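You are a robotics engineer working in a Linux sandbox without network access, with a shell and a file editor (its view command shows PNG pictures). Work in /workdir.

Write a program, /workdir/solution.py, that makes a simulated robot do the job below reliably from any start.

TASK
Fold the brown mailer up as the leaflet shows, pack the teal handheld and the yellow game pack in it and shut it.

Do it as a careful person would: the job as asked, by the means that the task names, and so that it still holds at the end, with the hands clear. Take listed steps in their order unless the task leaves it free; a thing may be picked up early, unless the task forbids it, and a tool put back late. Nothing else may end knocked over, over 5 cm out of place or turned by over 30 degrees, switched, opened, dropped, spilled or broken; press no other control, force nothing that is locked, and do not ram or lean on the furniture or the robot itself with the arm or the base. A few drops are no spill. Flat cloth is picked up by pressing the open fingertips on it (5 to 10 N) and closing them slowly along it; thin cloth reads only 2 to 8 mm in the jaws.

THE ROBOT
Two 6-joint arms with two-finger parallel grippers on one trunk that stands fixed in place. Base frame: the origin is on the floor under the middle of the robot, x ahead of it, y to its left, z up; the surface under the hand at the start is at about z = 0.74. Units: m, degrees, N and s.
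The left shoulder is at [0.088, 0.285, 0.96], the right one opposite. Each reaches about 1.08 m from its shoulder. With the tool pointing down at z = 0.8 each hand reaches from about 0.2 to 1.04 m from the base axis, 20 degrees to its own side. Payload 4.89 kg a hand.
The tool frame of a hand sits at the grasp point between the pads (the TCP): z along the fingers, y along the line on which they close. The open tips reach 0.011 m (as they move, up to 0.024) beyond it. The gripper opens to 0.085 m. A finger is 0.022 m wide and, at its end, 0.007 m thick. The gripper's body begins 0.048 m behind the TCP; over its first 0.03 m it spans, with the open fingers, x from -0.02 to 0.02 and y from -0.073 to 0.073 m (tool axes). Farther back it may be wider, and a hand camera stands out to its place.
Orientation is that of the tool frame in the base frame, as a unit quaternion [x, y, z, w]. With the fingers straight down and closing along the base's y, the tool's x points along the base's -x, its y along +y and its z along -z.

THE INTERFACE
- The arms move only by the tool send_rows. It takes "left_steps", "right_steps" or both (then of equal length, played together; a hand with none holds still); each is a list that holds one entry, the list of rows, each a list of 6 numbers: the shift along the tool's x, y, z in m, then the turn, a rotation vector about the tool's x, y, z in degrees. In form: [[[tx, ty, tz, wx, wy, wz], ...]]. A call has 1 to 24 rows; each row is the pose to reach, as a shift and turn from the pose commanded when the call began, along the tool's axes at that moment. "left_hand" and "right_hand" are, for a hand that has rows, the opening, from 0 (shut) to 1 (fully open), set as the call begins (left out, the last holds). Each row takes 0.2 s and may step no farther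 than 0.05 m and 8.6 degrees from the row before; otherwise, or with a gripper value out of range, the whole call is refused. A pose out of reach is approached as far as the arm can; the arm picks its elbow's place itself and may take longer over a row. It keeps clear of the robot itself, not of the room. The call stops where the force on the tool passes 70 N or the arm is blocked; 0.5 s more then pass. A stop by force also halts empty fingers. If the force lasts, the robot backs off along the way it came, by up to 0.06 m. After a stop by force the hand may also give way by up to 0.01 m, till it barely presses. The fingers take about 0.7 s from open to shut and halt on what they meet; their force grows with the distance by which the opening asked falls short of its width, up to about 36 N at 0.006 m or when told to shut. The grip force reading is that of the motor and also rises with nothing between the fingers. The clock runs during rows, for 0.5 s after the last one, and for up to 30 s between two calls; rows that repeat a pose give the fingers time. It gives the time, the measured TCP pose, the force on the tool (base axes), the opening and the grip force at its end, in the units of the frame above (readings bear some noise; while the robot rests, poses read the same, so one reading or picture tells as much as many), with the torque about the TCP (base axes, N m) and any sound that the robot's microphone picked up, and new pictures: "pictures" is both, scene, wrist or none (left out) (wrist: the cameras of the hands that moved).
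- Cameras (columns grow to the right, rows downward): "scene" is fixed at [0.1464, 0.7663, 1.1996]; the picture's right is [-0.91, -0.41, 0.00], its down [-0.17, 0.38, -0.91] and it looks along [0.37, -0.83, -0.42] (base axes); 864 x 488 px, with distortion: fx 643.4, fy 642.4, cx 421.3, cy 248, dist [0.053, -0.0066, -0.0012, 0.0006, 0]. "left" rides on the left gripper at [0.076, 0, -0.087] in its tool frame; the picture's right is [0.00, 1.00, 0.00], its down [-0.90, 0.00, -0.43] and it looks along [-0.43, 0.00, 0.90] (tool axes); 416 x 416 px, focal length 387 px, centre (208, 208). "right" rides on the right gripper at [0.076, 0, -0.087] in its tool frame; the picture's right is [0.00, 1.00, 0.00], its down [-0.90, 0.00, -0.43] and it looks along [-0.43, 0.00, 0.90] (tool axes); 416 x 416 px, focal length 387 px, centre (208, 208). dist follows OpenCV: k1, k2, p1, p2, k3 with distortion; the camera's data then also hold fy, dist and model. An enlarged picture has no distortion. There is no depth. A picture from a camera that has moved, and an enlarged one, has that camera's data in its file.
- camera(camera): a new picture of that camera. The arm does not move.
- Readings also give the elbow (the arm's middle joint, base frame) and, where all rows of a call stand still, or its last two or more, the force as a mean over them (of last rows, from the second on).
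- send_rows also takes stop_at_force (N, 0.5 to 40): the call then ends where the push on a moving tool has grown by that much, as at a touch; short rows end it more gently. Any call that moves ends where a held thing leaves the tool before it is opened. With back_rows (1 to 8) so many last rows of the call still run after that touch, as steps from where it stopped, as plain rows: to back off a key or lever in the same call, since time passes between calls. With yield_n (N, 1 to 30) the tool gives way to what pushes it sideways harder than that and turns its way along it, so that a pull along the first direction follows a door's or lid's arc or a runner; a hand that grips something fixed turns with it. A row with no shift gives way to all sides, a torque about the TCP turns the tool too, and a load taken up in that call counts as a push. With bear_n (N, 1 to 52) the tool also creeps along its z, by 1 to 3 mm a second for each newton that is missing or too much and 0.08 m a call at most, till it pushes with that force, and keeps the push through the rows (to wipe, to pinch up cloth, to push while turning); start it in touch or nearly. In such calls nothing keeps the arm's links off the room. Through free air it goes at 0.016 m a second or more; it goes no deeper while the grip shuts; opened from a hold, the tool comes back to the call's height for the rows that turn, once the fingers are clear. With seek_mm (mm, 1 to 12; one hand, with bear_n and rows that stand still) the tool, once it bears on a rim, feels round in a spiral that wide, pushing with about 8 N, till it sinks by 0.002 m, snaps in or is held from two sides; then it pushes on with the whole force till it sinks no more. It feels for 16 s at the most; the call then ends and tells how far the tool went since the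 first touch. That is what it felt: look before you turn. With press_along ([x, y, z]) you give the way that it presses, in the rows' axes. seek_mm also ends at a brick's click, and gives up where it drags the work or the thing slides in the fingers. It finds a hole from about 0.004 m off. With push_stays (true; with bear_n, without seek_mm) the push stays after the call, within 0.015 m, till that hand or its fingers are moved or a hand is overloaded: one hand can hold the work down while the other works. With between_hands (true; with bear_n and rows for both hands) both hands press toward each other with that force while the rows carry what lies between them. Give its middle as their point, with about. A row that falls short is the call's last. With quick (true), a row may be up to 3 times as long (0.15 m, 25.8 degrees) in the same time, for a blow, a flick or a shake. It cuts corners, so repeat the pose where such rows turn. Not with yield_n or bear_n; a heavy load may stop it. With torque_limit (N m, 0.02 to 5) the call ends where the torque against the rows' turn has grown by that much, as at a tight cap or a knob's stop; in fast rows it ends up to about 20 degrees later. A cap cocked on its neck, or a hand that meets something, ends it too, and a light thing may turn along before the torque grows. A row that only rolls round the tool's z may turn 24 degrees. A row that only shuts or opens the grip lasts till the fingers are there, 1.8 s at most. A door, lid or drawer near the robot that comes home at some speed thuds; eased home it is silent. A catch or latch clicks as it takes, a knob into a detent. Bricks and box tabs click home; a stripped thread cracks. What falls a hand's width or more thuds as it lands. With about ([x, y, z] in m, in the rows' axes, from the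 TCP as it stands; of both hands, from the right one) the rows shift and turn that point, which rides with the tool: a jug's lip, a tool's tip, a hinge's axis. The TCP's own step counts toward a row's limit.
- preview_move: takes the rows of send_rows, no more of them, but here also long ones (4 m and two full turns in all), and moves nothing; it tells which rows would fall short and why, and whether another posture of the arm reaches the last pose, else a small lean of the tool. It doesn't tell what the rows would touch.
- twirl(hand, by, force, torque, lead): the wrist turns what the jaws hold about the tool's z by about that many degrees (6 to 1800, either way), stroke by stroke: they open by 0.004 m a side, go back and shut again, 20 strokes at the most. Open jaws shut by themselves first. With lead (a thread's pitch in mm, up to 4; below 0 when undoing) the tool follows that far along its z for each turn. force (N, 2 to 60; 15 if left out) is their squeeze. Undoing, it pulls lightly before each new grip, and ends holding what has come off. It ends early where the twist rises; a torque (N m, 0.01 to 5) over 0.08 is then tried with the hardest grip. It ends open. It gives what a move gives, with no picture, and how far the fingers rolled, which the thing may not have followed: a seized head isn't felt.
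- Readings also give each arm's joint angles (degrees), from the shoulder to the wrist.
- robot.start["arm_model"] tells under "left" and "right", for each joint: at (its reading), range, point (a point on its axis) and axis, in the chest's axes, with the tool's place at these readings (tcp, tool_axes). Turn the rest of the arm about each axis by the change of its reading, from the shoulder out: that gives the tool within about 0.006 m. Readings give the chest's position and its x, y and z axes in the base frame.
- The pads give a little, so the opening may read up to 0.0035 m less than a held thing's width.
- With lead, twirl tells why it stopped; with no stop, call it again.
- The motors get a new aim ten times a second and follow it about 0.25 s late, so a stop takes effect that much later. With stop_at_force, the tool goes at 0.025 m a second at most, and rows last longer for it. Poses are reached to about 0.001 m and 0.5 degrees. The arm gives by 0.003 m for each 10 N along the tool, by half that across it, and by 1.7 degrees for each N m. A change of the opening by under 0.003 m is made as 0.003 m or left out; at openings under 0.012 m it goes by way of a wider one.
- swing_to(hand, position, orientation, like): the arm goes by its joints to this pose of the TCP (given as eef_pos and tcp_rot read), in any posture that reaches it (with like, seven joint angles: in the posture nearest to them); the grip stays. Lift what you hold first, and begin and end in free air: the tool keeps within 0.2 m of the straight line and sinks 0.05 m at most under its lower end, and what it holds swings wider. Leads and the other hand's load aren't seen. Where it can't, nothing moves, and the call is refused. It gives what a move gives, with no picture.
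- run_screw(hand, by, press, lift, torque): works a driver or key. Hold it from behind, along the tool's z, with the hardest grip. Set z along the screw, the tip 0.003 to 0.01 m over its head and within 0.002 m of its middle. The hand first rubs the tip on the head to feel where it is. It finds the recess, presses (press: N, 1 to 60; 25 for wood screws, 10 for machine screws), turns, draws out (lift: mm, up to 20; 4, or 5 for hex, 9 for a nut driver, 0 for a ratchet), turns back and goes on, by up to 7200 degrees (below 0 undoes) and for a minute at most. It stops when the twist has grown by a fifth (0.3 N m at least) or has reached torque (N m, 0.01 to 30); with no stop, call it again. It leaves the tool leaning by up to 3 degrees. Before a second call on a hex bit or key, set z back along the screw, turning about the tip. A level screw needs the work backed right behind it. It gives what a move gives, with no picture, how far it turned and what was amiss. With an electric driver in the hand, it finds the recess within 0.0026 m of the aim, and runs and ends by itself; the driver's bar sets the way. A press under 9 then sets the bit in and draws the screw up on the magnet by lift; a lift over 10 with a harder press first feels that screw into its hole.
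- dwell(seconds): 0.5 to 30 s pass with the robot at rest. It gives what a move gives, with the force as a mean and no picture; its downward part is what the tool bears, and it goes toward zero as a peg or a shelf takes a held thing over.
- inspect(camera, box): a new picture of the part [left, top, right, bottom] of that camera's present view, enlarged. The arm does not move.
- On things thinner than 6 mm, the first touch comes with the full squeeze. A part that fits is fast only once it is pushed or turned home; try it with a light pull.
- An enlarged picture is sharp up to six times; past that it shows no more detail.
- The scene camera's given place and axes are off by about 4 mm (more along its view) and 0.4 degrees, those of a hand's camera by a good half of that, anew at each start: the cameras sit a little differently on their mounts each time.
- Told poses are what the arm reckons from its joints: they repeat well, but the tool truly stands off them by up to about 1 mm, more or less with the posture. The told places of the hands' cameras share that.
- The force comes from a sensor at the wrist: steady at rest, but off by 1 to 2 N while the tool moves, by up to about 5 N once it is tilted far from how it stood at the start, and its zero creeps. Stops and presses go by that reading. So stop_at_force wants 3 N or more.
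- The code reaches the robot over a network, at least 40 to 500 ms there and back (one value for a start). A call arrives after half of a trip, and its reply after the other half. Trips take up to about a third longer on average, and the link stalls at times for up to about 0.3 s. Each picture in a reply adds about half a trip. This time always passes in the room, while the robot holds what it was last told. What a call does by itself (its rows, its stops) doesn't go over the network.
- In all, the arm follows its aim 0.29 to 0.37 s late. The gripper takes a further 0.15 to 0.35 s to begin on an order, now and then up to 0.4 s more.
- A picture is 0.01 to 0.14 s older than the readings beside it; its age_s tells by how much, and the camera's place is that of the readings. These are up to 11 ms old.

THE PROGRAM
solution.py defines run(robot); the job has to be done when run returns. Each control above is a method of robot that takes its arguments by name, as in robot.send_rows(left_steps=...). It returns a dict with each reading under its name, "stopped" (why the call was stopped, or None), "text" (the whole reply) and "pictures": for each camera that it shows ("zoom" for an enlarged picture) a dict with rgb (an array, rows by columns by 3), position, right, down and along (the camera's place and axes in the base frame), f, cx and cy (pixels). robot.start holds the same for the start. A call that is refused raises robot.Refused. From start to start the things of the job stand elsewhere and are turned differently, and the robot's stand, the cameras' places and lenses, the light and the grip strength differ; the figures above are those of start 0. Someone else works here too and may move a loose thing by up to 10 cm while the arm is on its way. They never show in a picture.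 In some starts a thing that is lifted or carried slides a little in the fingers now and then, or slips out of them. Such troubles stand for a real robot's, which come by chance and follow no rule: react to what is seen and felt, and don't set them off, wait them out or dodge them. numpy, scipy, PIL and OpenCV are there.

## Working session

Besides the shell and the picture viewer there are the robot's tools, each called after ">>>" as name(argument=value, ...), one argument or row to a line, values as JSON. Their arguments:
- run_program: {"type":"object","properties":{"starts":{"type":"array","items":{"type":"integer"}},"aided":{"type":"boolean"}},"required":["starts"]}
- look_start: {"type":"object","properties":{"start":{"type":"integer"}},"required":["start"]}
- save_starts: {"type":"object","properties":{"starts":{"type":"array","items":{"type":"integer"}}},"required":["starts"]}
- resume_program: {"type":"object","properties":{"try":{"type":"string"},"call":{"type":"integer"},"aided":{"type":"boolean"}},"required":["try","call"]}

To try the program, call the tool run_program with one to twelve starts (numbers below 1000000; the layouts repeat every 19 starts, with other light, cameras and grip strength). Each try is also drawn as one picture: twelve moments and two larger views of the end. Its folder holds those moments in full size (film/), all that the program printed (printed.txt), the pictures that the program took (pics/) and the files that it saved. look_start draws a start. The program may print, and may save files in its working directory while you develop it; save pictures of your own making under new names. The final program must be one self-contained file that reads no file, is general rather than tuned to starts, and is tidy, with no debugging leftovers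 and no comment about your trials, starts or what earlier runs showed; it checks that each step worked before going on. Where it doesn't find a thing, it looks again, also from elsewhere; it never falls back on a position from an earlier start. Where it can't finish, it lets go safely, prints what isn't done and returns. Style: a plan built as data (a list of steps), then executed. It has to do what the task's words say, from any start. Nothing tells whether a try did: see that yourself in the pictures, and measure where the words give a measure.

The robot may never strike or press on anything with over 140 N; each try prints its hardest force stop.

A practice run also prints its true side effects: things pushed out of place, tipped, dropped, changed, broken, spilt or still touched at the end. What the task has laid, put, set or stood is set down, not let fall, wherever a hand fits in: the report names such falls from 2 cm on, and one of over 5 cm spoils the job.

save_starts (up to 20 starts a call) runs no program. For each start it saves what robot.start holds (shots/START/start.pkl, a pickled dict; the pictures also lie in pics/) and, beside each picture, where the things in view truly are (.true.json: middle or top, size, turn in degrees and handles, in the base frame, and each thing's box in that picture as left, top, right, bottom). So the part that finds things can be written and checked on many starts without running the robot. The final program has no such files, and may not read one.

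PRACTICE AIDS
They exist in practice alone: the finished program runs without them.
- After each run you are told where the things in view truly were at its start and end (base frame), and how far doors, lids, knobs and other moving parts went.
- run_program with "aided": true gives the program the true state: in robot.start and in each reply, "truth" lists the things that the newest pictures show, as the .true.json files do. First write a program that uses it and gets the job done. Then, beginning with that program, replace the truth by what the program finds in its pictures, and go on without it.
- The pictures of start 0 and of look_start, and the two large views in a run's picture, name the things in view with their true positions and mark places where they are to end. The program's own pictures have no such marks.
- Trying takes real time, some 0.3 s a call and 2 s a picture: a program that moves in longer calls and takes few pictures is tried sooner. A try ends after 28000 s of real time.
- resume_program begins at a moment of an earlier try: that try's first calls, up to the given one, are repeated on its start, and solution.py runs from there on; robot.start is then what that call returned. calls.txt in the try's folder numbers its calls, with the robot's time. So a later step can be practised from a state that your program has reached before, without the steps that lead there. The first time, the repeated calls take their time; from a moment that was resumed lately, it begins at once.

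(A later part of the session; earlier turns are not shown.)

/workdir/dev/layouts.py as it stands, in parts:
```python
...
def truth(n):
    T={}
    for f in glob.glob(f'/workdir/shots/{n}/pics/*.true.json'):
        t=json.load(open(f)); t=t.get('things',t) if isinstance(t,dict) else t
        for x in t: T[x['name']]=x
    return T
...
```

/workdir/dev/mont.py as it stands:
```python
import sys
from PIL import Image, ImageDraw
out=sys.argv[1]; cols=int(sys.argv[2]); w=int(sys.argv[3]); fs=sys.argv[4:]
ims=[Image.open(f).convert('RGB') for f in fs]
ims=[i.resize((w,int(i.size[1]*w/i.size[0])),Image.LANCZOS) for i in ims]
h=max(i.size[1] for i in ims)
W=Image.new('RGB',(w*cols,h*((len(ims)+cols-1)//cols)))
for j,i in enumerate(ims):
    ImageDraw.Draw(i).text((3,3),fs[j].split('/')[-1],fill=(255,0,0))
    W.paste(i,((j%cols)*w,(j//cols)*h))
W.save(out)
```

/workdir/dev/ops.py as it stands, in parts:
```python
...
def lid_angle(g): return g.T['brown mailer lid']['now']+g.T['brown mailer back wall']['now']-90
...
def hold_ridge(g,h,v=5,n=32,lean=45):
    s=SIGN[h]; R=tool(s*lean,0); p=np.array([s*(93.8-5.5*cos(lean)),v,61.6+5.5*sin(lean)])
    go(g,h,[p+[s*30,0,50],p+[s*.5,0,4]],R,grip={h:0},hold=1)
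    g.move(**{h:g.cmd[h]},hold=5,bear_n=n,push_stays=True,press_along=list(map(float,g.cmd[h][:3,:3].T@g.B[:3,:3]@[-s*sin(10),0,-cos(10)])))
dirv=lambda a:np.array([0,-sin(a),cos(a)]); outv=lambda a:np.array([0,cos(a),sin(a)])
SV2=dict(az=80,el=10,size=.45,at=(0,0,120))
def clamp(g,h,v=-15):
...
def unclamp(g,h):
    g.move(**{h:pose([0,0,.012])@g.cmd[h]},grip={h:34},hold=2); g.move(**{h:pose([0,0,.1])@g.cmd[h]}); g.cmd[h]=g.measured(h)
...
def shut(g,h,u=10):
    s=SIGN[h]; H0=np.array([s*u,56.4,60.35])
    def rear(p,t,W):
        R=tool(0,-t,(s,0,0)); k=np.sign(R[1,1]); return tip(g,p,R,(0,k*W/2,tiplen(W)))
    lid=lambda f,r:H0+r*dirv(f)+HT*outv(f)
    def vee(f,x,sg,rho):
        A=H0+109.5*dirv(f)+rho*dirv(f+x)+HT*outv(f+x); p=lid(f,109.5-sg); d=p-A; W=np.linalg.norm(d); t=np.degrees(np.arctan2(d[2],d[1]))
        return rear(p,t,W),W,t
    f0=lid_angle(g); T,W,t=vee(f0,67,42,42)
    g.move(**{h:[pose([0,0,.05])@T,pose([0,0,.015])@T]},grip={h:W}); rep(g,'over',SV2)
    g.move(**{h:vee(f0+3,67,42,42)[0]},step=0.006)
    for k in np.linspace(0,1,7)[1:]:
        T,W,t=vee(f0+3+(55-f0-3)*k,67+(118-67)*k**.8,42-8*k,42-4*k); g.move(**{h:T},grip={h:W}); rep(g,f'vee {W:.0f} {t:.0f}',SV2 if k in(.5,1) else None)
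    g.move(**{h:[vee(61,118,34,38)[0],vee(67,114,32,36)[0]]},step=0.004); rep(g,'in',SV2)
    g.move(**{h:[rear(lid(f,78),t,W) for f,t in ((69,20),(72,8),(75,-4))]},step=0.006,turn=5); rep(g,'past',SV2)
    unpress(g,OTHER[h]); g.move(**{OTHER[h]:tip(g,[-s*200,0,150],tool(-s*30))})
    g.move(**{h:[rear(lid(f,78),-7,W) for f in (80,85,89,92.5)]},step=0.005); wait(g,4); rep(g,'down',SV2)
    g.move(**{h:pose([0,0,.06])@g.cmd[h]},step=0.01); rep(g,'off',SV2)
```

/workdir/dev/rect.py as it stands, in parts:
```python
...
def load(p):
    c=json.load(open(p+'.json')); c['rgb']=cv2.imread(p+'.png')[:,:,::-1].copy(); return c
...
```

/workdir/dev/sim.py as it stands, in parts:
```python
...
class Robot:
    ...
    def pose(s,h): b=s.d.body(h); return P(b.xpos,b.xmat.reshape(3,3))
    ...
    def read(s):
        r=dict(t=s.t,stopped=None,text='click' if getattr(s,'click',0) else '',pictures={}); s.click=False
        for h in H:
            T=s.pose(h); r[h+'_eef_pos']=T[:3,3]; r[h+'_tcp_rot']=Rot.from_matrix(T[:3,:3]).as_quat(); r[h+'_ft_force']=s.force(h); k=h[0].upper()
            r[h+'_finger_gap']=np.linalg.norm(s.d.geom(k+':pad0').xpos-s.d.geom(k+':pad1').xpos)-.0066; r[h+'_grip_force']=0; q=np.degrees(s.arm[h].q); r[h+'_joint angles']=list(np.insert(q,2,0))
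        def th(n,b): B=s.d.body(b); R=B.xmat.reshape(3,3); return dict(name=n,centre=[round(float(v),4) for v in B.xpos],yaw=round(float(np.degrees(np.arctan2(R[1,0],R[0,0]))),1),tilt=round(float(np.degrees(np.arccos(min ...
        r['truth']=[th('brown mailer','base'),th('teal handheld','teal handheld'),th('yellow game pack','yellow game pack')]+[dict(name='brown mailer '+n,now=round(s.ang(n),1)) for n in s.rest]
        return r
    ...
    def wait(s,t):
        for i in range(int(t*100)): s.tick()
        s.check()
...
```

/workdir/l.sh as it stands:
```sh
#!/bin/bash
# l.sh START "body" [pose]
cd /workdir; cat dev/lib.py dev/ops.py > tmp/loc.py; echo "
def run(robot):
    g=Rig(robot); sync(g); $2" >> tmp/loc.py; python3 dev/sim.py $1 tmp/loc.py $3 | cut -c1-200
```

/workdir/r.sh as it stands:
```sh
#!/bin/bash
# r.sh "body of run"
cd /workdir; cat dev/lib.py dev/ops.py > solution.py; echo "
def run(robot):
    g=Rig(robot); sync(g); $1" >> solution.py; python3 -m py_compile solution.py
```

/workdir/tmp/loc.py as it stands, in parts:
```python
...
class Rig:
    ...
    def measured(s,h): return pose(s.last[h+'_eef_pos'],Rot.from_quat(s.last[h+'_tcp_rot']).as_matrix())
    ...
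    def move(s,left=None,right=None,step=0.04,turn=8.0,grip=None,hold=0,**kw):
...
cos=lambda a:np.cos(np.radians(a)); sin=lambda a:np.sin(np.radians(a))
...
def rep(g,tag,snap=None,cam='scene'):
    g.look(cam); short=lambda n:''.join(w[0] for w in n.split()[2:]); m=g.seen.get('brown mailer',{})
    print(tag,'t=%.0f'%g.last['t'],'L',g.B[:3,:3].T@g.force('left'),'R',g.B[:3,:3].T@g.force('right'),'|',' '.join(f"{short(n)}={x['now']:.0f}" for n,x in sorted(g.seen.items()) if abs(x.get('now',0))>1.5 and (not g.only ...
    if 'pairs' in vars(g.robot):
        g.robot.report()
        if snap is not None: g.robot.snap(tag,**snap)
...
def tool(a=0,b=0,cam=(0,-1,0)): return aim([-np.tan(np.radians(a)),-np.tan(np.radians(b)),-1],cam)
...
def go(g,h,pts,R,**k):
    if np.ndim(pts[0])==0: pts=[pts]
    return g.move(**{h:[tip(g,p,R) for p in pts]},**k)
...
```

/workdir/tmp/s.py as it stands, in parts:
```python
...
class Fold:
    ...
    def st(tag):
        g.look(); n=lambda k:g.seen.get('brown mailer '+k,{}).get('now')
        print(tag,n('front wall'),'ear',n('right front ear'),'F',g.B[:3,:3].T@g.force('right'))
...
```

```bash
cd /workdir; ls runs/043_start4/pics | head -60 | tr '\n' ' '; ls runs/043_start4/film
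```

```text
309_scene.json 309_scene.png 310_scene.json 310_scene.png 317_scene.json 317_scene.png 319_scene.json 319_scene.png 322_scene.json 322_scene.png 324_scene.json 324_scene.png 326_scene.json 326_scene.png 329_scene.json 329_scene.png 331_scene.json 331_scene.png 333_scene.json 333_scene.png 335_scene.json 335_scene.png 337_scene.json 337_scene.png 339_scene.json 339_scene.png 341_scene.json 341_scene.png 343_scene.json 343_scene.png 348_scene.json 348_scene.png 350_scene.json 350_scene.png 352_scene.json 352_scene.png 00_312s.png
01_347s.png
02_387s.png
03_387s.png
04_404s.png
05_414s.png
06_424s.png
07_427s.png
08_430s.png
09_436s.png
10_447s.png
11_458s.png
```

View /workdir/runs/043_start4/film.png

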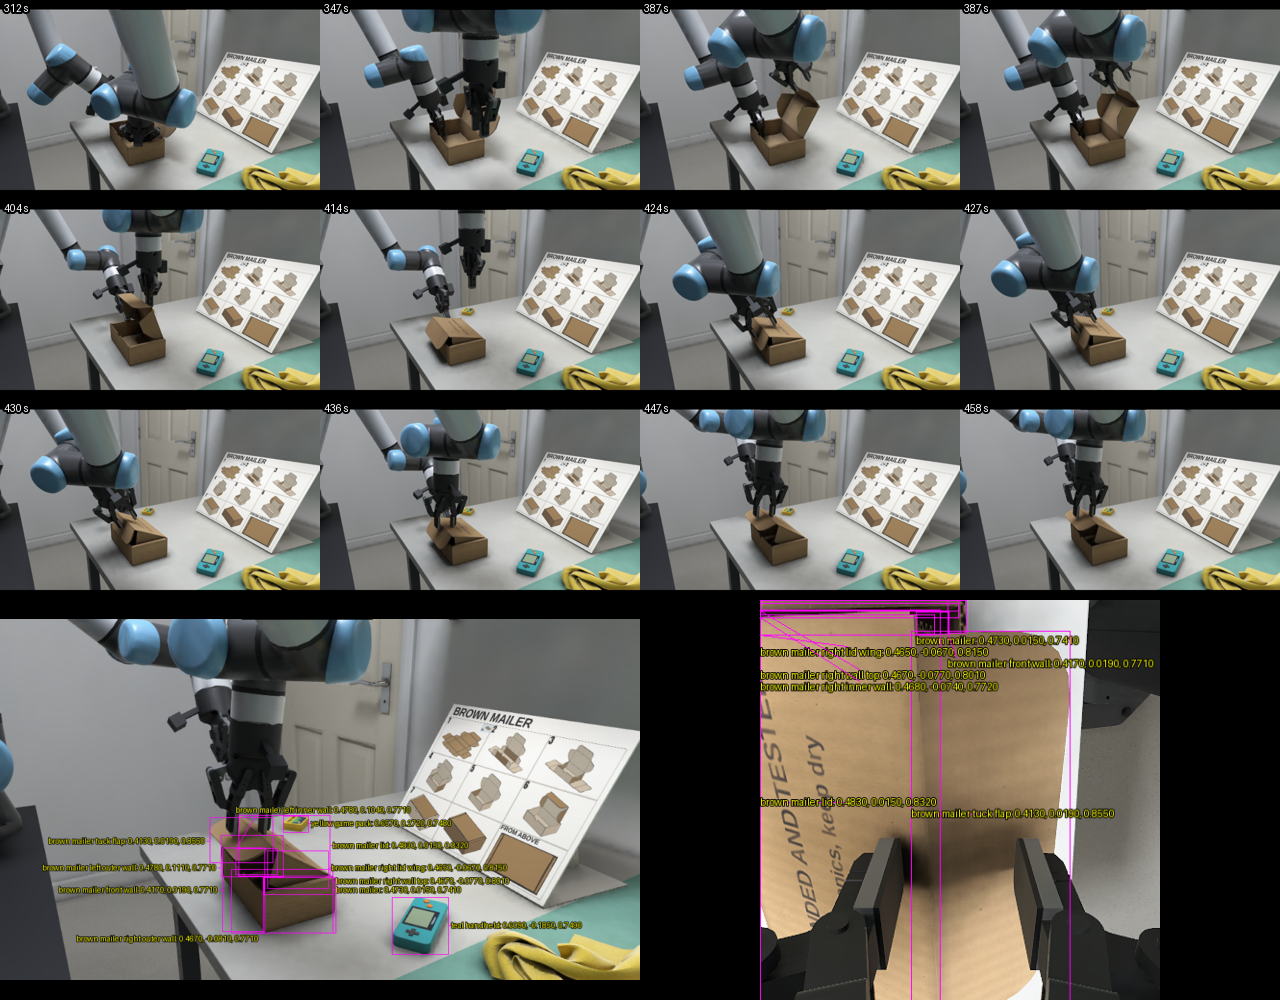

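```bash
cd /workdir; python3 - <<'E'
s=open('dev/ops.py').read()
i=s.index("    f0=lid_angle(g); T,W,t=vee("); j=s.index("    g.move(**{h:[vee(61")
s=s[:i]+'''    f0=lid_angle(g); t=-15
    def behind(f):
        sg=np.interp(f,[-30,0],[15,36]); p=lid(f,109.5-sg)
        return rear(p+outv(t)*max(0,sg*sin(t-f)),t,85)
    T=behind(f0); b=g.B[:3,:3]@outv(t)*.018
    g.move(**{h:[pose(b)@T@pose([0,0,-.075]),pose(b)@T]},grip={h:85}); rep(g,'behind',SV2)
    g.move(**{h:[behind(f) for f in np.linspace(f0,15,7)]},step=0.02); rep(g,'15',SV2)
    g.move(**{h:[behind(f) for f in np.linspace(20,47,6)]},step=0.02); rep(g,'47',SV2)
    for f,x,sg,rho in((47,60,36,47),(48,65,36,44),(49,72,36,42),(50,82,35,41),(51,92,35,40),(52,102,34,39),(53,111,33,38),(54,119,32,38)):
        T,W,t=vee(f,x,sg,rho); g.move(**{h:T},grip={h:W}); rep(g,f'vee {W:.0f} {t:.0f}',SV2 if x in(65,92,119) else None)
'''+s[j:].replace("vee(61,118,34,38)","vee(61,119,32,38)")
s=s.replace("(93.8-5.5*cos(lean))","(94.8-5.5*cos(lean))")
s=s.replace("@[-s*sin(10),0,-cos(10)])))\n","@[-s*sin(10),0,-cos(10)])))\n    print('holder tip',(np.linalg.inv(g.B)@g.measured(h)@[0,0,TIP/1e3,1])[:3]*1e3,'aim',p)\n")
open('dev/ops.py','w').write(s)
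E
cat > tmp/b.txt <<'E'
g.only='l tf llw rlw bw'.split(); go(g,'right',[[60,110,250]],tool(0,0,(1,0,0))); unclamp(g,'left'); hold_ridge(g,'left'); shut(g,'right'); go(g,'right',[[200,0,200]],D); wait(g,10); rep(g,'end',SV2)
E
./l.sh flap "$(cat tmp/b.txt)" | grep -v touch;  ./r.sh "$(cat tmp/b.txt)"
```

```text
holder tip [-89.4   6.1  61. ] aim [-90.9   5.   65.5]
behind t=342 L [-8.   6.4 31.1] R [-0.  0.  0.] | bw=89 llw=92 l=-36 rlw=87 tf=65 | [0.4712, 0.0121, 0.7414] -89.8 0.1
   near: L:link~front wall=0 L:link~left inner wall=2 L:link~left outer wall=2 L:link~left wall top=3
15 t=344 L [-8.2  4.5 31.1] R [-0.7  1.5  1.1] | bw=91 llw=92 l=15 rlw=87 tf=65 | [0.471, 0.0118, 0.7413] -89.8 0.1
47 t=346 L [-8.1  4.3 31.1] R [-0.2  1.3  1.8] | bw=91 llw=92 l=47 rlw=88 tf=65 | [0.471, 0.0116, 0.7414] -89.8 0.1
vee 73 -9 t=346 L [-8.   4.6 30.6] R [-0.3  1.3  1.8] | bw=91 llw=92 l=47 rlw=88 tf=65 | [0.4711, 0.0116, 0.7414] -89.8 0.1
vee 69 -6 t=347 L [-8.4  3.6 30.1] R [-0.5  0.7  1.4] | bw=91 llw=92 l=48 rlw=88 tf=65 | [0.4712, 0.0116, 0.7414] -89.8 0.1
vee 65 -2 t=348 L [-8.8  5.5 31.2] R [-1.  -0.6  2.3] | bw=91 llw=92 l=49 rlw=88 tf=68 | [0.4713, 0.0115, 0.7414] -89.7 0.1
vee 59 5 t=349 L [-8.6  6.9 31. ] R [-1.3 -2.1  2.1] | bw=91 llw=92 l=52 rlw=88 tf=74 | [0.4717, 0.0113, 0.7414] -89.7 0.1
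vee 54 11 t=350 L [-8.3  8.  31. ] R [-1.2 -3.1  2.5] | bw=90 llw=92 l=54 rlw=88 tf=83 | [0.4722, 0.0111, 0.7414] -89.5 0.1
vee 48 18 t=350 L [-8.3  8.6 31. ] R [-1.5 -3.4  2.5] | bw=89 llw=92 l=56 rlw=88 tf=92 | [0.4726, 0.0109, 0.7414] -89.4 0.1
vee 43 24 t=351 L [-8.1  9.3 31.4] R [-0.4 -3.6  2.9] | bw=88 llw=92 l=58 rlw=88 tf=100 | [0.4729, 0.0107, 0.7413] -89.3 0.1
vee 38 31 t=352 L [-8.6  8.6 31.5] R [-1.1 -3.7  3.2] | bw=88 llw=92 l=59 rlw=88 tf=108 | [0.4731, 0.0106, 0.7414] -89.2 0.1
in t=354 L [-9.   9.1 30.9] R [-3.1 -4.1  3. ] | bw=88 llw=92 l=72 rlw=88 tf=101 | [0.4735, 0.0104, 0.7414] -89.1 0.1
past t=357 L [-8.   6.1 31.1] R [-0.1  0.   0.1] | bw=88 llw=92 l=78 rlw=88 tf=94 | [0.4733, 0.0102, 0.7414] -89.0 0.1
down t=365 L [-0.  0.  0.] R [-0.1  0.2  3.3] | bw=90 llw=92 l=93 rlw=88 tf=86 | [0.4733, 0.0086, 0.7414] -89.0 0.1
off t=367 L [-0.  0.  0.] R [-0.  0.  0.] | bw=89 llw=92 l=93 rlw=88 tf=86 | [0.4733, 0.0086, 0.7414] -89.0 0.0
end t=380 L [-0.  0.  0.] R [-0.  0.  0.] | bw=89 llw=92 l=93 rlw=88 tf=86 | [0.4733, 0.0086, 0.7415] -89.0 0.1
t=380
```

>>> resume_program(
  try="042_start4",
  call=256,
  aided=true,
)

```text
start 4: the program ran to its end; ended at 448 s after 44 calls; force stops 0; side effects: none; picture: runs/044_start4/film.png
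truly, at the start (base frame, m): brown mailer middle [0.49, 0.09, 0.741], turned -96.0 degrees; teal handheld middle [0.609, -0.185, 0.749], turned 32.0 degrees; brown mailer inside top [0.494, 0.09, 0.743], turned -96.0 degrees; yellow game pack middle [0.657, 0.272, 0.748], turned -140.0 degrees; yellow cloth middle [0.69, -0.363, 0.756], its own corners [[0.665, -0.295, 0.741], [0.614, -0.378, 0.741], [0.744, -0.483, 0.741], [0.784, -0.305, 0.741]], 34% lying open; brown mailer right lid wing middle [0.649, -0.034, 0.741], turned to 0.0 degrees (shut 90.0, open 0.0); brown mailer right back ear middle [0.561, -0.036, 0.741], turned to 0.0 degrees (shut 90.0, open 0.0); brown mailer right inner wall middle [0.469, -0.1, 0.741], turned to 0.0 degrees (shut 90.0, open 0.0); mailer leaflet middle [0.927, -0.043, 0.873], turned -97.0 degrees; brown mailer right wall top middle [0.473, -0.068, 0.741], turned to 0.0 degrees (shut 90.0, open 0.0); brown mailer left inner wall middle [0.51, 0.279, 0.741], turned to 0.0 degrees (shut 90.0, open 0.0); brown mailer right outer wall middle [0.476, -0.035, 0.741], turned to -0.0 degrees (shut 90.0, open 0.0); brown mailer left wall top middle [0.507, 0.247, 0.741], turned to 0.0 degrees (shut 90.0, open 0.0); brown mailer left back ear middle [0.586, 0.198, 0.741], turned to 0.0 degrees (shut 90.0, open 0.0); brown mailer left lid wing middle [0.671, 0.177, 0.741], turned to 0.0 degrees (shut 90.0, open 0.0); brown mailer left outer wall middle [0.503, 0.215, 0.741], turned to -0.0 degrees (shut 90.0, open 0.0)
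truly, at the end (base frame, m): brown mailer middle [0.469, 0.016, 0.741], turned -95.0 degrees; teal handheld middle [0.609, -0.185, 0.749], turned 32.0 degrees; yellow game pack middle [0.657, 0.272, 0.748], turned -140.0 degrees; brown mailer left wall top middle [0.478, 0.109, 0.801], turned to 90.4 degrees (shut 90.0, open 0.0); brown mailer left outer wall middle [0.478, 0.112, 0.771], turned to 89.5 degrees (shut 90.0, open 0.0); brown mailer left inner wall middle [0.477, 0.105, 0.771], turned to 88.9 degrees (shut 90.0, open 0.0); brown mailer left front ear middle [0.446, 0.112, 0.77], turned to 89.5 degrees (shut 90.0, open 0.0); brown mailer right wall top middle [0.46, -0.076, 0.801], turned to 86.4 degrees (shut 90.0, open 0.0); brown mailer right outer wall middle [0.46, -0.079, 0.771], turned to 89.5 degrees (shut 90.0, open 0.0); brown mailer right lid wing middle [0.462, -0.066, 0.777], turned to 95.5 degrees (shut 90.0, open 0.0); brown mailer right inner wall middle [0.461, -0.072, 0.772], turned to 92.9 degrees (shut 90.0, open 0.0); brown mailer right front ear middle [0.429, -0.073, 0.77], turned to 89.5 degrees (shut 90.0, open 0.0); brown mailer lid middle [0.47, 0.016, 0.798], turned to 91.2 degrees (shut 90.0, open 0.0); brown mailer front wall middle [0.413, 0.022, 0.771], turned to 89.2 degrees (shut 90.0, open 0.0); brown mailer back wall middle [0.525, 0.011, 0.771], turned to 91.2 degrees (shut 90.0, open 0.0); yellow cloth middle [0.69, -0.363, 0.756], its own corners [[0.665, -0.295, 0.741], [0.614, -0.378, 0.741], [0.744, -0.483, 0.741], [0.784, -0.305, 0.741]], 34% lying open
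truly, parts that move: brown mailer right lid wing turns from 90 (shut) to 0 (open) degrees: 0 at the start, 0 to 95.5 on the way, 95.5 at the end; brown mailer right back ear turns from 90 (shut) to 0 (open) degrees: 0 at the start, 0 to 0 on the way, 0 at the end; brown mailer right inner wall turns from 90 (shut) to 0 (open) degrees: 0 at the start, 0 to 92.9 on the way, 92.9 at the end; brown mailer right wall top turns from 90 (shut) to 0 (open) degrees: 0 at the start, 0 to 86.4 on the way, 86.4 at the end; brown mailer left inner wall turns from 90 (shut) to 0 (open) degrees: 0 at the start, 0 to 88.9 on the way, 88.9 at the end; brown mailer right outer wall turns from 90 (shut) to 0 (open) degrees: -0 at the start, -0 to 89.5 on the way, 89.5 at the end; brown mailer left wall top turns from 90 (shut) to 0 (open) degrees: 0 at the start, 0 to 91.7 on the way, 90.4 at the end; brown mailer left back ear turns from 90 (shut) to 0 (open) degrees: 0 at the start, 0 to 90 on the way, 89.5 at the end
holder tip [-89.3   5.2  63. ] aim [-90.9   5.   65.5]
behind t=398 L [-4.1 -8.1 31.2] R [1.6 0.1 0.4] | bw=90 llw=95 l=-31 rlw=96 tf=67 | [0.469, 0.017, 0.741] -95.0 0
15 t=400 L [-3.  -7.  31.3] R [1.8 1.6 0.5] | bw=91 llw=95 l=12 rlw=96 tf=66 | [0.469, 0.017, 0.741] -95.0 0
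47 t=402 L [-3.2 -6.9 31.2] R [1.2 1.5 1.9] | bw=91 llw=95 l=43 rlw=96 tf=66 | [0.469, 0.017, 0.741] -95.0 0
vee 73 -9 t=404 L [-3.4 -6.6 31.2] R [1.5 1.4 0.9] | bw=91 llw=95 l=44 rlw=96 tf=66 | [0.469, 0.017, 0.741] -95.0 0
vee 69 -6 t=406 L [-2.9 -5.8 30.6] R [ 0.  -0.2  1. ] | bw=91 llw=95 l=45 rlw=96 tf=68 | [0.469, 0.017, 0.741] -95.0 0
vee 65 -2 t=407 L [-3.3 -5.7 30.6] R [1.  1.3 1.2] | bw=91 llw=95 l=47 rlw=96 tf=74 | [0.469, 0.017, 0.741] -95.0 0
vee 59 5 t=409 L [-3.  -5.5 30.8] R [-0.8 -1.3  2.9] | bw=91 llw=95 l=48 rlw=96 tf=84 | [0.469, 0.017, 0.741] -95.0 0
vee 54 11 t=411 L [-2.7 -5.6 30.9] R [ 0.6 -2.4  2.8] | bw=91 llw=95 l=49 rlw=96 tf=92 | [0.469, 0.017, 0.741] -95.0 0
vee 48 18 t=412 L [-3.1 -5.7 31.3] R [ 0.1 -3.   2.9] | bw=91 llw=95 l=50 rlw=96 tf=102 | [0.469, 0.017, 0.741] -95.0 0
vee 43 24 t=414 L [-2.3 -5.1 30.5] R [-2.3 -3.1  4.2] | bw=91 llw=95 l=50 rlw=96 tf=110 | [0.469, 0.017, 0.741] -95.0 0
vee 38 31 t=416 L [-1.9 -3.8 29.5] R [-0.5 -4.4  3. ] | bw=91 llw=95 l=52 rlw=96 tf=118 | [0.469, 0.017, 0.741] -95.0 0
(left the tool)
in t=419 L [-2.  -3.9 30.7] R [-1.9 -5.3  5. ] | bw=91 llw=95 l=65 rlw=96 tf=114 | [0.469, 0.017, 0.741] -95.0 0
(left the tool)
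past t=422 L [-2.7 -4.  30.5] R [0.9 0.8 3.1] | bw=91 llw=95 l=73 rlw=96 tf=102 | [0.469, 0.017, 0.741] -95.0 0
down t=432 L [-0.  -0.8  0.3] R [ 1.8 -1.9  4.6] | bw=91 llw=95 l=91 rlw=96 tf=88 | [0.469, 0.016, 0.741] -95.0 0
off t=434 L [-0.2 -0.7  0.2] R [1.1 0.3 0.1] | bw=91 llw=95 l=91 rlw=96 tf=88 | [0.469, 0.016, 0.741] -95.0 0
end t=448 L [-0.1 -0.4  0.1] R [ 0.5 -0.9  0. ] | bw=91 llw=95 l=91 rlw=96 tf=88 | [0.469, 0.016, 0.741] -95.0 0
```

```bash
cd /workdir
cp dev/ops.py dev/ops_v1.py; cp dev/lib.py dev/lib_v1.py; cat dev/layouts.py; cat dev/rect.py; python3 - <<'E'
import sys; sys.path.insert(0,'dev')
from layouts import truth
import pickle,numpy as np
for n in range(19):
    T=truth(n); st=pickle.load(open(f'shots/{n}/start.pkl','rb'))
    f=lambda k:('%.3f %.3f %.3f %4d'%(*T[k]['centre'],T[k].get('yaw',0))) if k in T else '-'*22
    print(n,'|',f('brown mailer'),'|',f('teal handheld'),'|',f('yellow game pack'),'|',f('mailer leaflet'),'|',np.round(st['left_eef_pos'],2),np.round(st['right_eef_pos'],2),[k for k in T if 'mailer' not in k and 'hand' not in k and 'pack' not in k])
E
```

```text
import json,glob,numpy as np,cv2,sys
sys.path.insert(0,'/workdir/dev'); from rect import *
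def truth(n):
    T={}
    for f in glob.glob(f'/workdir/shots/{n}/pics/*.true.json'):
        t=json.load(open(f)); t=t.get('things',t) if isinstance(t,dict) else t
        for x in t: T[x['name']]=x
    return T
if __name__=='__main__':
  out=[]
  for n in range(19):
    S=0.3; x,y=np.meshgrid(np.arange(1050,100,-1/S),np.arange(550,-550,-1/S),indexing='ij')
    P=np.stack([x/1000,y/1000,np.full(x.shape,0.741)],-1); im=np.zeros(x.shape+(3,),np.uint8)
    for cam in ('left','right','scene'):
        c=load(f'/workdir/shots/{n}/pics/000_{cam}'); m=project(c,P).astype(np.float32)
        ok=((P-c['position'])@np.array(c['along'])>0.05)&(m[...,0]>0)&(m[...,1]>0)&(m[...,0]<c['rgb'].shape[1]-1)&(m[...,1]<c['rgb'].shape[0]-1)
        r=cv2.remap(c['rgb'],m[...,0],m[...,1],cv2.INTER_LINEAR); im[ok]=r[ok]
    for gx in range(200,1001,200): cv2.line(im,(0,int((1050-gx)*S)),(8,int((1050-gx)*S)),(255,0,0),1)
    cv2.putText(im,str(n),(10,15),0,0.5,(255,0,0),2); out.append(im)
  out.append(out[0]*0)
  cv2.imwrite('/workdir/tmp/v.png',np.vstack([np.hstack(out[i:i+5]) for i in range(0,20,5)])[:,:,::-1])
import json,numpy as np,cv2
def load(p):
    c=json.load(open(p+'.json')); c['rgb']=cv2.imread(p+'.png')[:,:,::-1].copy(); return c
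def project(c,P):
    d=P-np.array(c['position']); z=d@np.array(c['along']); x=d@np.array(c['right'])/z; y=d@np.array(c['down'])/z
    if 'dist' in c:
        k1,k2,p1,p2,k3=c['dist']; r=x*x+y*y; k=1+k1*r+k2*r*r+k3*r**3
        x,y=x*k+2*p1*x*y+p2*(r+2*x*x),y*k+p1*(r+2*y*y)+2*p2*x*y
    return np.stack([c['f']*x+c['cx']-0.5,c.get('fy',c['f'])*y+c['cy']-0.5],-1)
def rectify(c,cx,cy,yaw,u0,u1,v0,v1,s,z=0.743,grid=10):
    a=np.radians(yaw); U=np.array([np.cos(a),np.sin(a),0]); V=np.array([-U[1],U[0],0])
    u,v=np.meshgrid(np.arange(u0,u1,1/s),np.arange(v1,v0,-1/s))
    P=np.array([cx,cy,z])+u[...,None]*U/1000+v[...,None]*V/1000
    m=project(c,P).astype(np.float32); im=cv2.remap(c['rgb'],m[...,0],m[...,1],cv2.INTER_CUBIC)
    if grid:
        o=im.copy()
        for g in range(int(np.ceil(u0/grid))*grid,u1,grid):
            x=int(round((g-u0)*s)); cv2.line(o,(x,0),(x,o.shape[0]),(0,0,255),1); cv2.putText(im,str(g),(x+1,10),0,0.35,(255,0,0))
        for g in range(int(np.ceil(v0/grid))*grid,v1,grid):
            y=int(round((v1-g)*s)); cv2.line(o,(0,y),(o.shape[1],y),(0,0,255),1); cv2.putText(im,str(g),(0,y-1),0,0.35,(255,0,0))
        im=cv2.addWeighted(im,0.75,o,0.25,0)
    return im
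0 | 0.431 0.077 0.741  -95 | 0.582 -0.201 0.749 -124 | 0.631 0.272 0.748   87 | ---------------------- | [0.53 0.38 1.06] [ 0.55 -0.12  1.02] []
1 | 0.389 -0.003 0.741  -91 | 0.534 -0.268 0.749    2 | 0.528 0.221 0.748  165 | 0.825 -0.025 0.873  -92 | [0.65 0.25 1.03] [ 0.6  -0.32  1.08] ['yellow cloth']
2 | 0.509 -0.121 0.741  131 | 0.650 -0.340 0.749   50 | 0.494 0.152 0.748  -14 | ---------------------- | [0.59 0.17 1.06] [ 0.49 -0.37  1.02] ['yellow cloth']
3 | 0.399 0.020 0.741 -106 | 0.588 -0.244 0.749  -22 | 0.699 0.081 0.748 -114 | 0.913 0.073 0.873  -85 | [0.66 0.26 0.99] [ 0.59 -0.22  1.05] ['yellow cloth']
4 | 0.490 0.090 0.741  -96 | 0.609 -0.185 0.749   32 | 0.657 0.272 0.748 -140 | 0.927 -0.043 0.873  -97 | [0.67 0.44 1.07] [ 0.66 -0.25  1.03] ['yellow cloth']
5 | 0.368 0.016 0.741 -101 | 0.352 -0.268 0.749 -179 | 0.556 0.242 0.748 -100 | 0.777 -0.074 0.873  -81 | [0.52 0.22 1.01] [ 0.57 -0.27  1.03] ['yellow cloth']
6 | 0.384 0.050 0.741  -71 | 0.580 -0.196 0.749  -48 | 0.572 0.311 0.748 -104 | 0.807 0.114 0.873  -82 | [0.62 0.31 0.98] [ 0.54 -0.14  0.99] ['yellow cloth']
7 | 0.386 0.003 0.741  -97 | 0.615 -0.200 0.749   21 | 0.522 0.257 0.748  -34 | ---------------------- | [0.63 0.22 1.05] [ 0.52 -0.21  1.07] ['yellow cloth']
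8 | 0.336 -0.041 0.741  -54 | 0.535 -0.207 0.749 -121 | 0.552 0.238 0.748   55 | 0.808 -0.040 0.873 -105 | [0.54 0.16 1.06] [ 0.65 -0.28  0.96] ['yellow cloth']
9 | 0.318 0.065 0.741  -70 | 0.526 -0.209 0.749 -174 | 0.491 0.326 0.748   88 | 0.800 0.050 0.873  -98 | [0.64 0.43 1.08] [ 0.54 -0.15  0.99] ['yellow cloth']
10 | 0.481 0.012 0.741  -78 | 0.656 -0.191 0.749  -31 | 0.567 0.295 0.748 -133 | ---------------------- | [0.52 0.22 1.08] [ 0.53 -0.18  1.03] []
11 | 0.475 -0.056 0.741 -106 | 0.457 -0.325 0.749 -146 | 0.687 0.175 0.748 -161 | ---------------------- | [0.66 0.26 0.99] [ 0.61 -0.4   1.05] ['yellow cloth']
12 | 0.448 0.027 0.741  -62 | 0.571 -0.239 0.749  -87 | 0.455 0.257 0.748  134 | 0.825 -0.044 0.873 -103 | [0.56 0.28 1.07] [ 0.62 -0.25  1.05] ['yellow cloth']
13 | 0.354 0.040 0.741 -101 | 0.580 -0.167 0.749  -17 | 0.541 0.215 0.748   55 | ---------------------- | [0.51 0.23 0.98] [ 0.58 -0.21  1.01] ['yellow cloth']
14 | 0.326 -0.036 0.741  -95 | 0.498 -0.307 0.749  -24 | 0.590 0.147 0.748  130 | 0.778 -0.095 0.873  -94 | [0.59 0.18 1.03] [ 0.64 -0.43  1.08] ['yellow cloth']
15 | 0.354 -0.089 0.741  -82 | 0.531 -0.297 0.749   35 | 0.556 0.158 0.748  111 | 0.737 -0.139 0.873  -92 | [0.62 0.15 1.03] [ 0.53 -0.3   1.05] ['yellow cloth']
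16 | 0.390 0.013 0.741 -111 | 0.642 -0.224 0.749 -103 | 0.634 0.092 0.748  155 | 0.860 -0.022 0.873 -109 | [0.68 0.29 1.04] [ 0.63 -0.24  1.02] ['yellow cloth']
17 | 0.313 -0.005 0.741  -93 | 0.516 -0.277 0.749  110 | 0.424 0.194 0.748  -64 | 0.715 -0.158 0.873  -92 | [0.61 0.17 1.03] [ 0.52 -0.3   1.07] ['yellow cloth']
18 | 0.350 -0.087 0.741  -87 | 0.605 -0.336 0.749  -22 | 0.676 0.059 0.748   57 | 0.855 -0.032 0.873  -96 | [0.61 0.06 0.98] [ 0.49 -0.34  0.99] ['yellow cloth']
```

```bash
cd /workdir; python3 dev/layouts.py; python3 dev/mont.py tmp/m.png 4 400 $(for n in 0 1 2 3 5 8 9 10 11 12 14 15 16 17 18 7; do echo shots/$n/pics/000_scene.png; done)
```

```text
(no output)
```

View /workdir/tmp/v.png

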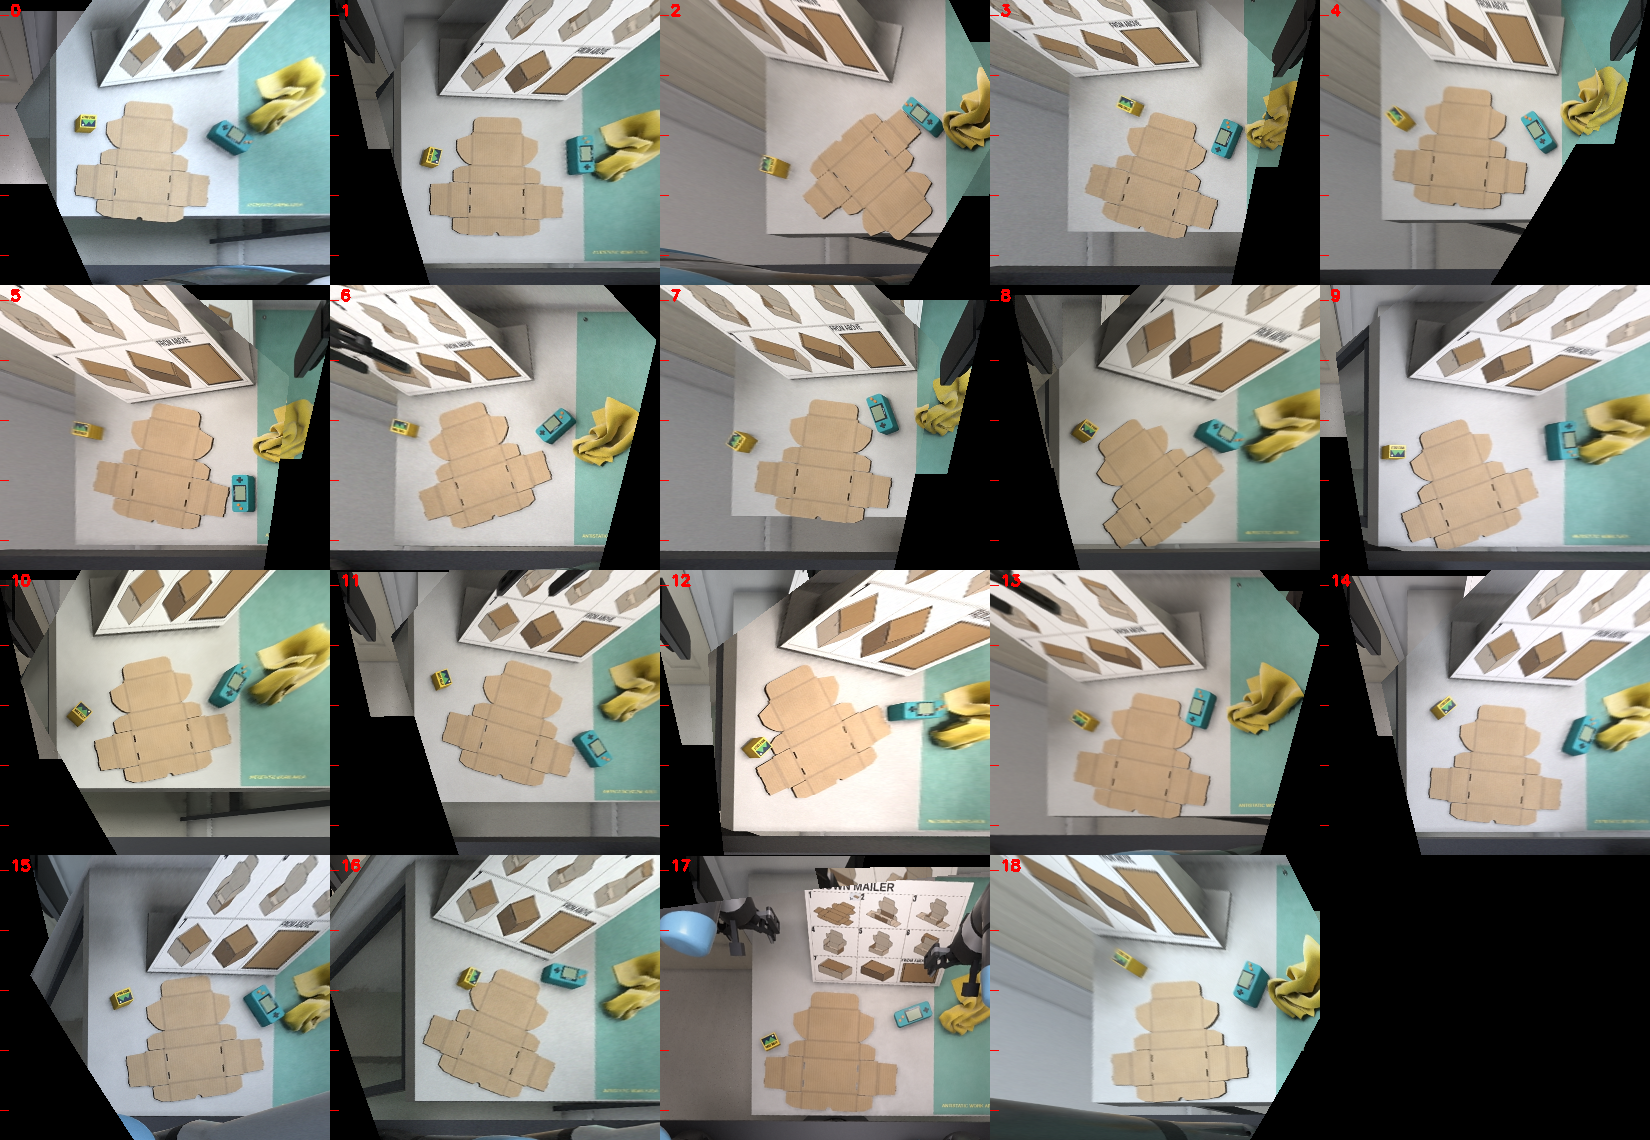

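View /workdir/tmp/m.png

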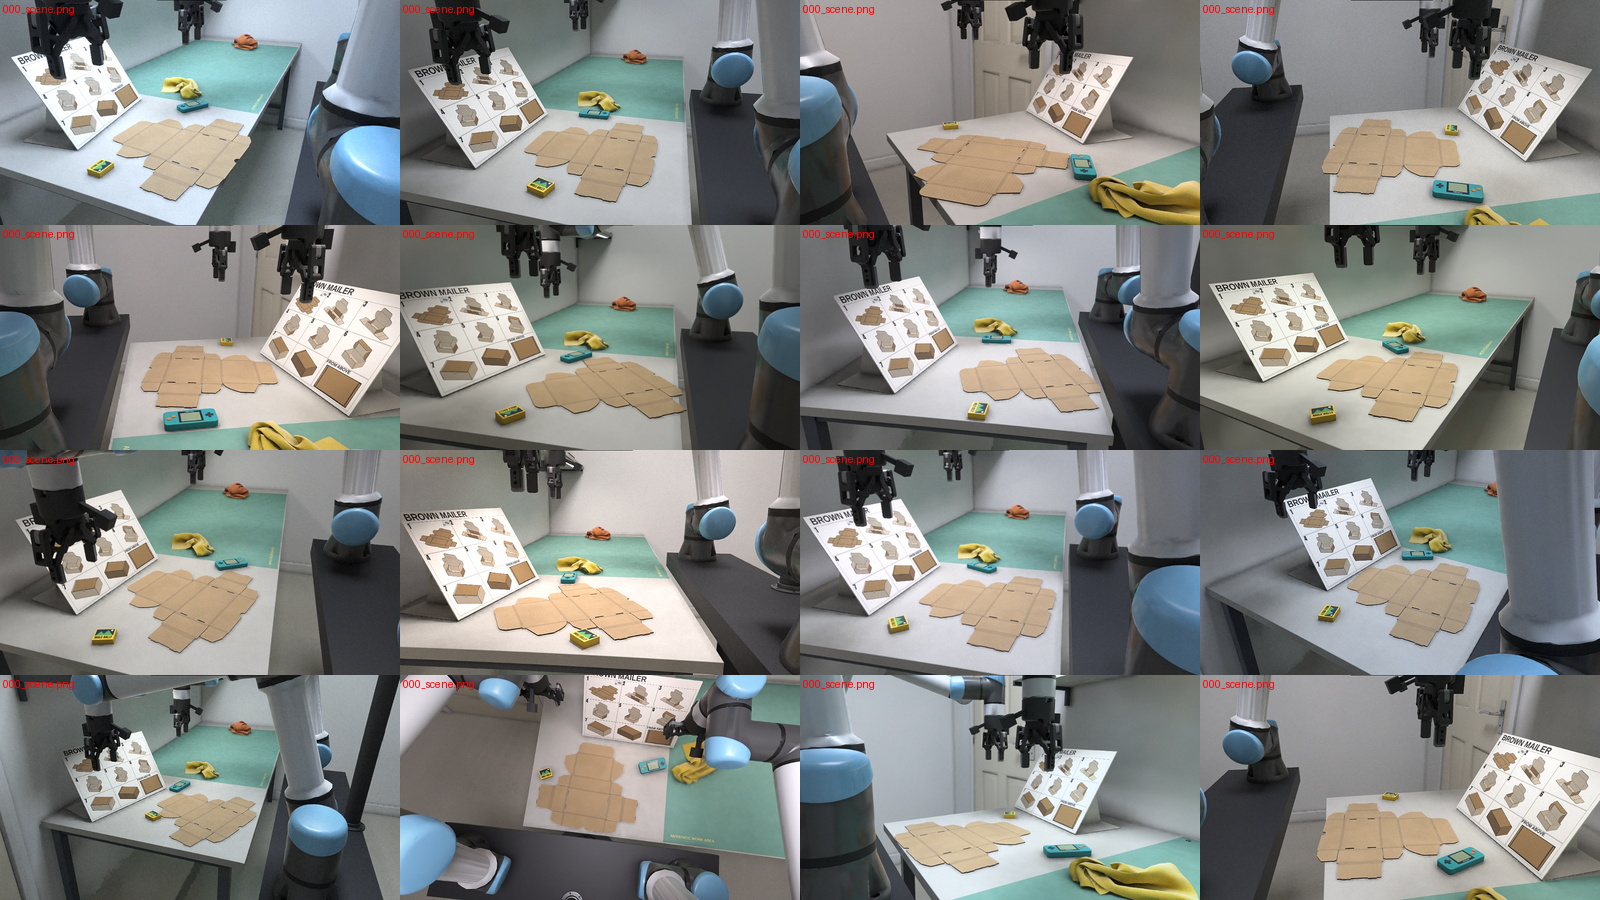

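```bash
cd /workdir; ls runs/003_start4/pics; cat runs/003_start4/printed.txt | head; python3 - <<'E'
import pickle,numpy as np
st=pickle.load(open('shots/4/start.pkl','rb'))
print(st.keys()); print({k:{a:(b if a!='rgb' else b.shape) for a,b in v.items()} for k,v in st['pictures'].items()})
print(st['arm_model'])
E
```

```text
000_left.json
000_left.png
000_right.json
000_right.png
000_scene.json
000_scene.png
001_left.json
001_left.png
001_right.json
001_right.png
003_zoom.json
003_zoom.png
006_zoom.json
006_zoom.png
008_zoom.json
008_zoom.png
010_zoom.json
010_zoom.png
028_left.json
028_left.png
029_zoom.json
029_zoom.png
032_left.json
032_left.png
033_zoom.json
033_zoom.png
035_left.json
035_left.png
<class 'list'>
 t=2.6 L p[-350.2    0.7  299.9] f[0.8 0.1 0.2] g85.3 R p[  0.3  90.4 368.7] f[ 3.2  0.1 -0.6] g85.3 ["left joints allow a turn about the tool's z of: [150.0, -200.0]", "right joints allow a turn about the tool's z of: [140.0, -200.0]"]
 t=4.6 L p[-349.9    0.8  300. ] f[0.4 0.  0.1] g85.3 R p[150.3  30.7 218.8] f[ 1.7  0.5 -0.5] g85.3 ["right joints allow a turn about the tool's z of: [150.0, -200.0]"]
 t=6.2 L p[-350.1    0.7  300. ] f[0.8 0.4 0.2] g85.3 R p[100.7 161.  218.2] f[ 2.7 -0.1 -0.3] g85.3 ["right joints allow a turn about the tool's z of: [150.0, -190.0]"]
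SHORT right (np.float64(0.00983846812917354), np.float64(0.3805869350177946)) ['right hand out of reach, approached as far as the arm can: row 3 (row 3: joint 3 at its end (1 is at the shoulder); short by 0.01 m and 0.0 degrees)', "right joints allow a turn about the tool's z of: [150.0, -190.0]"]
 t=7.7 L p[-350.1    0.7  300. ] f[ 0.5 -0.  -0.2] g85.3 R p[ 64.1 252.4 218.7] f[ 3.8  0.6 -0.7] g85.3 ['right hand out of reach, approached as far as the arm can: row 3 (row 3: joint 3 at its end (1 is at the shoulder); short by 0.01 m and 0.0 degrees)', "right joints allow a turn about the tool's z of: [150.0, -190.0]"]
SHORT right (np.float64(0.010281737689331227), np.float64(0.28707593245972074)) ["right joints allow a turn about the tool's z of: [140.0, -200.0]"]
 t=10.3 L p[-350.     0.7  300. ] f[0.4 0.4 0.3] g85.3 R p[ 83.9 -58.  217.3] f[2.2 0.3 0.2] g85.3 ["right joints allow a turn about the tool's z of: [140.0, -200.0]"]
SHORT right (np.float64(0.01067477877893295), np.float64(0.3645154114864669)) ["right joints allow a turn about the tool's z of: [130.0, -210.0]"]
 t=12.7 L p[-350.     0.7  300. ] f[0.  0.9 0. ] g85.3 R p[ 64.1  -9.9 119.6] f[ 0.3 -0.4 -0.4] g0.0 ["right joints allow a turn about the tool's z of: [130.0, -210.0]"]
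dict_keys(['stopped', 'text', 't', 'left_eef_pos', 'left_tcp_rot', 'left_ft_force', 'left_wrist_torque', 'left_finger_gap', 'left_grip_force', 'left_joint angles', 'left_elbow', 'right_eef_pos', 'right_tcp_rot', 'right_ft_force', 'right_wrist_torque', 'right_finger_gap', 'right_grip_force', 'right_joint angles', 'right_elbow', 'chest position', 'chest axes', 'pictures', 'arm_model'])
{'scene': {'position': array([ 0.1497, -0.6304,  1.134 ]), 'right': array([ 0.8574, -0.5146,  0.    ]), 'down': array([-0.1604, -0.2673, -0.9502]), 'along': array([ 0.4889,  0.8147, -0.3117]), 'f': 649.9, 'cx': 421.3, 'cy': 248.0, 'fy': 648.8, 'dist': array([ 0.053 , -0.0066, -0.0012,  0.0006,  0.    ]), 'model': 'radial', 'age_s': 0.051, 'rgb': (488, 864, 3)}, 'right': {'position': array([ 0.59  , -0.2508,  1.1194]), 'right': array([-0.0012,  1.    ,  0.0012]), 'down': array([9.025e-01, 6.000e-04, 4.308e-01]), 'along': array([ 0.4307,  0.0017, -0.9025]), 'f': 386.8, 'cx': 208.0, 'cy': 208.0, 'age_s': 0.025, 'rgb': (416, 416, 3)}, 'left': {'position': array([0.5983, 0.4362, 1.1542]), 'right': array([-0.0017,  1.    ,  0.0011]), 'down': array([0.9028, 0.0011, 0.4302]), 'along': array([ 0.4302,  0.0017, -0.9028]), 'f': 386.8, 'cx': 208.0, 'cy': 208.0, 'age_s': 0.023, 'rgb': (416, 416, 3)}}
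{'left': {'at': [-14.15, 15.31, 0.0, 83.72, 99.0, 90.01, -14.09], 'range': [[-170.0, 170.0], [-95.0, 112.0], [0.0, 0.0], [2.0, 164.0], [-66.0, 273.0], [-170.0, 170.0], [-175.0, 175.0]], 'point': [[0.06, 0.42, 0.0], [0.0937, 0.2862, 0.0], [0.0937, 0.2862, 0.0], [0.1705, 0.4406, 0.4099], [0.5459, 0.5353, 0.3484], [0.577, 0.4121, 0.3484], [0.6739, 0.4366, 0.2484]], 'axis': [[0.0, 0.0, -1.0], [-0.2444, 0.9697, 0.0], [0.0, 0.0, 0.0], [-0.2444, 0.9697, 0.0], [0.2444, -0.9697, 0.0], [0.9697, 0.2444, -0.0004], [0.0005, -0.0001, 1.0]], 'slides': [False, False, False, False, False, False, False], 'tcp': [0.6738, 0.4366, 0.1064], 'tool_axes': [[-1.0, -0.001, 0.0005], [-0.001, 1.0, 0.0001], [-0.0005, 0.0001, -1.0]]}, 'right': {'at': [3.31, 18.1, 0.0, 85.14, 103.25, 89.99, 3.3], 'range': [[-170.0, 170.0], [-95.0, 112.0], [0.0, 0.0], [2.0, 164.0], [-66.0, 273.0], [-170.0, 170.0], [-175.0, 175.0]], 'point': [[0.06, -0.42, 0.0], [0.052, -0.2822, 0.0], [0.052, -0.2822, 0.0], [0.1914, -0.4054, 0.404], [0.5724, -0.3833, 0.3142], [0.5651, -0.2565, 0.3142], [0.6649, -0.2507, 0.2142]], 'axis': [[0.0, 0.0, 1.0], [-0.0578, 0.9983, 0.0], [0.0, 0.0, 0.0], [-0.0578, 0.9983, 0.0], [0.0578, -0.9983, 0.0], [-0.9983, -0.0578, -0.0002], [0.0002, 0.0002, -1.0]], 'slides': [False, False, False, False, False, False, False], 'tcp': [0.6649, -0.2507, 0.0722], 'tool_axes': [[-1.0, -0.0002, -0.0002], [-0.0002, 1.0, 0.0002], [0.0002, 0.0002, -1.0]]}}
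```

```bash
cd /workdir; python3 dev/mont.py tmp/m.png 3 520 runs/003_start4/pics/001_right.png runs/003_start4/pics/003_zoom.png runs/003_start4/pics/006_zoom.png runs/003_start4/pics/028_left.png runs/003_start4/pics/029_zoom.png runs/003_start4/pics/035_left.png; cat runs/003_start4/pics/003_zoom.json; cat runs/003_start4/pics/001_right.json
```

```text
{"position": [0.4744, -0.0598, 1.0699], "right": [0.1076, 0.9942, 0.0007], "down": [0.9942, -0.1076, 0.0026], "along": [0.0026, 0.0004, -1.0], "f": 804.6, "cx": 208.0, "cy": 208.0, "age_s": 0.03}{"position": [0.5491, 0.0832, 1.2197], "right": [0.1054, 0.9945, -0.002], "down": [0.9945, -0.1053, 0.0051], "along": [0.0048, -0.0026, -1.0], "f": 386.8, "cx": 208.0, "cy": 208.0, "age_s": 0.038}
```

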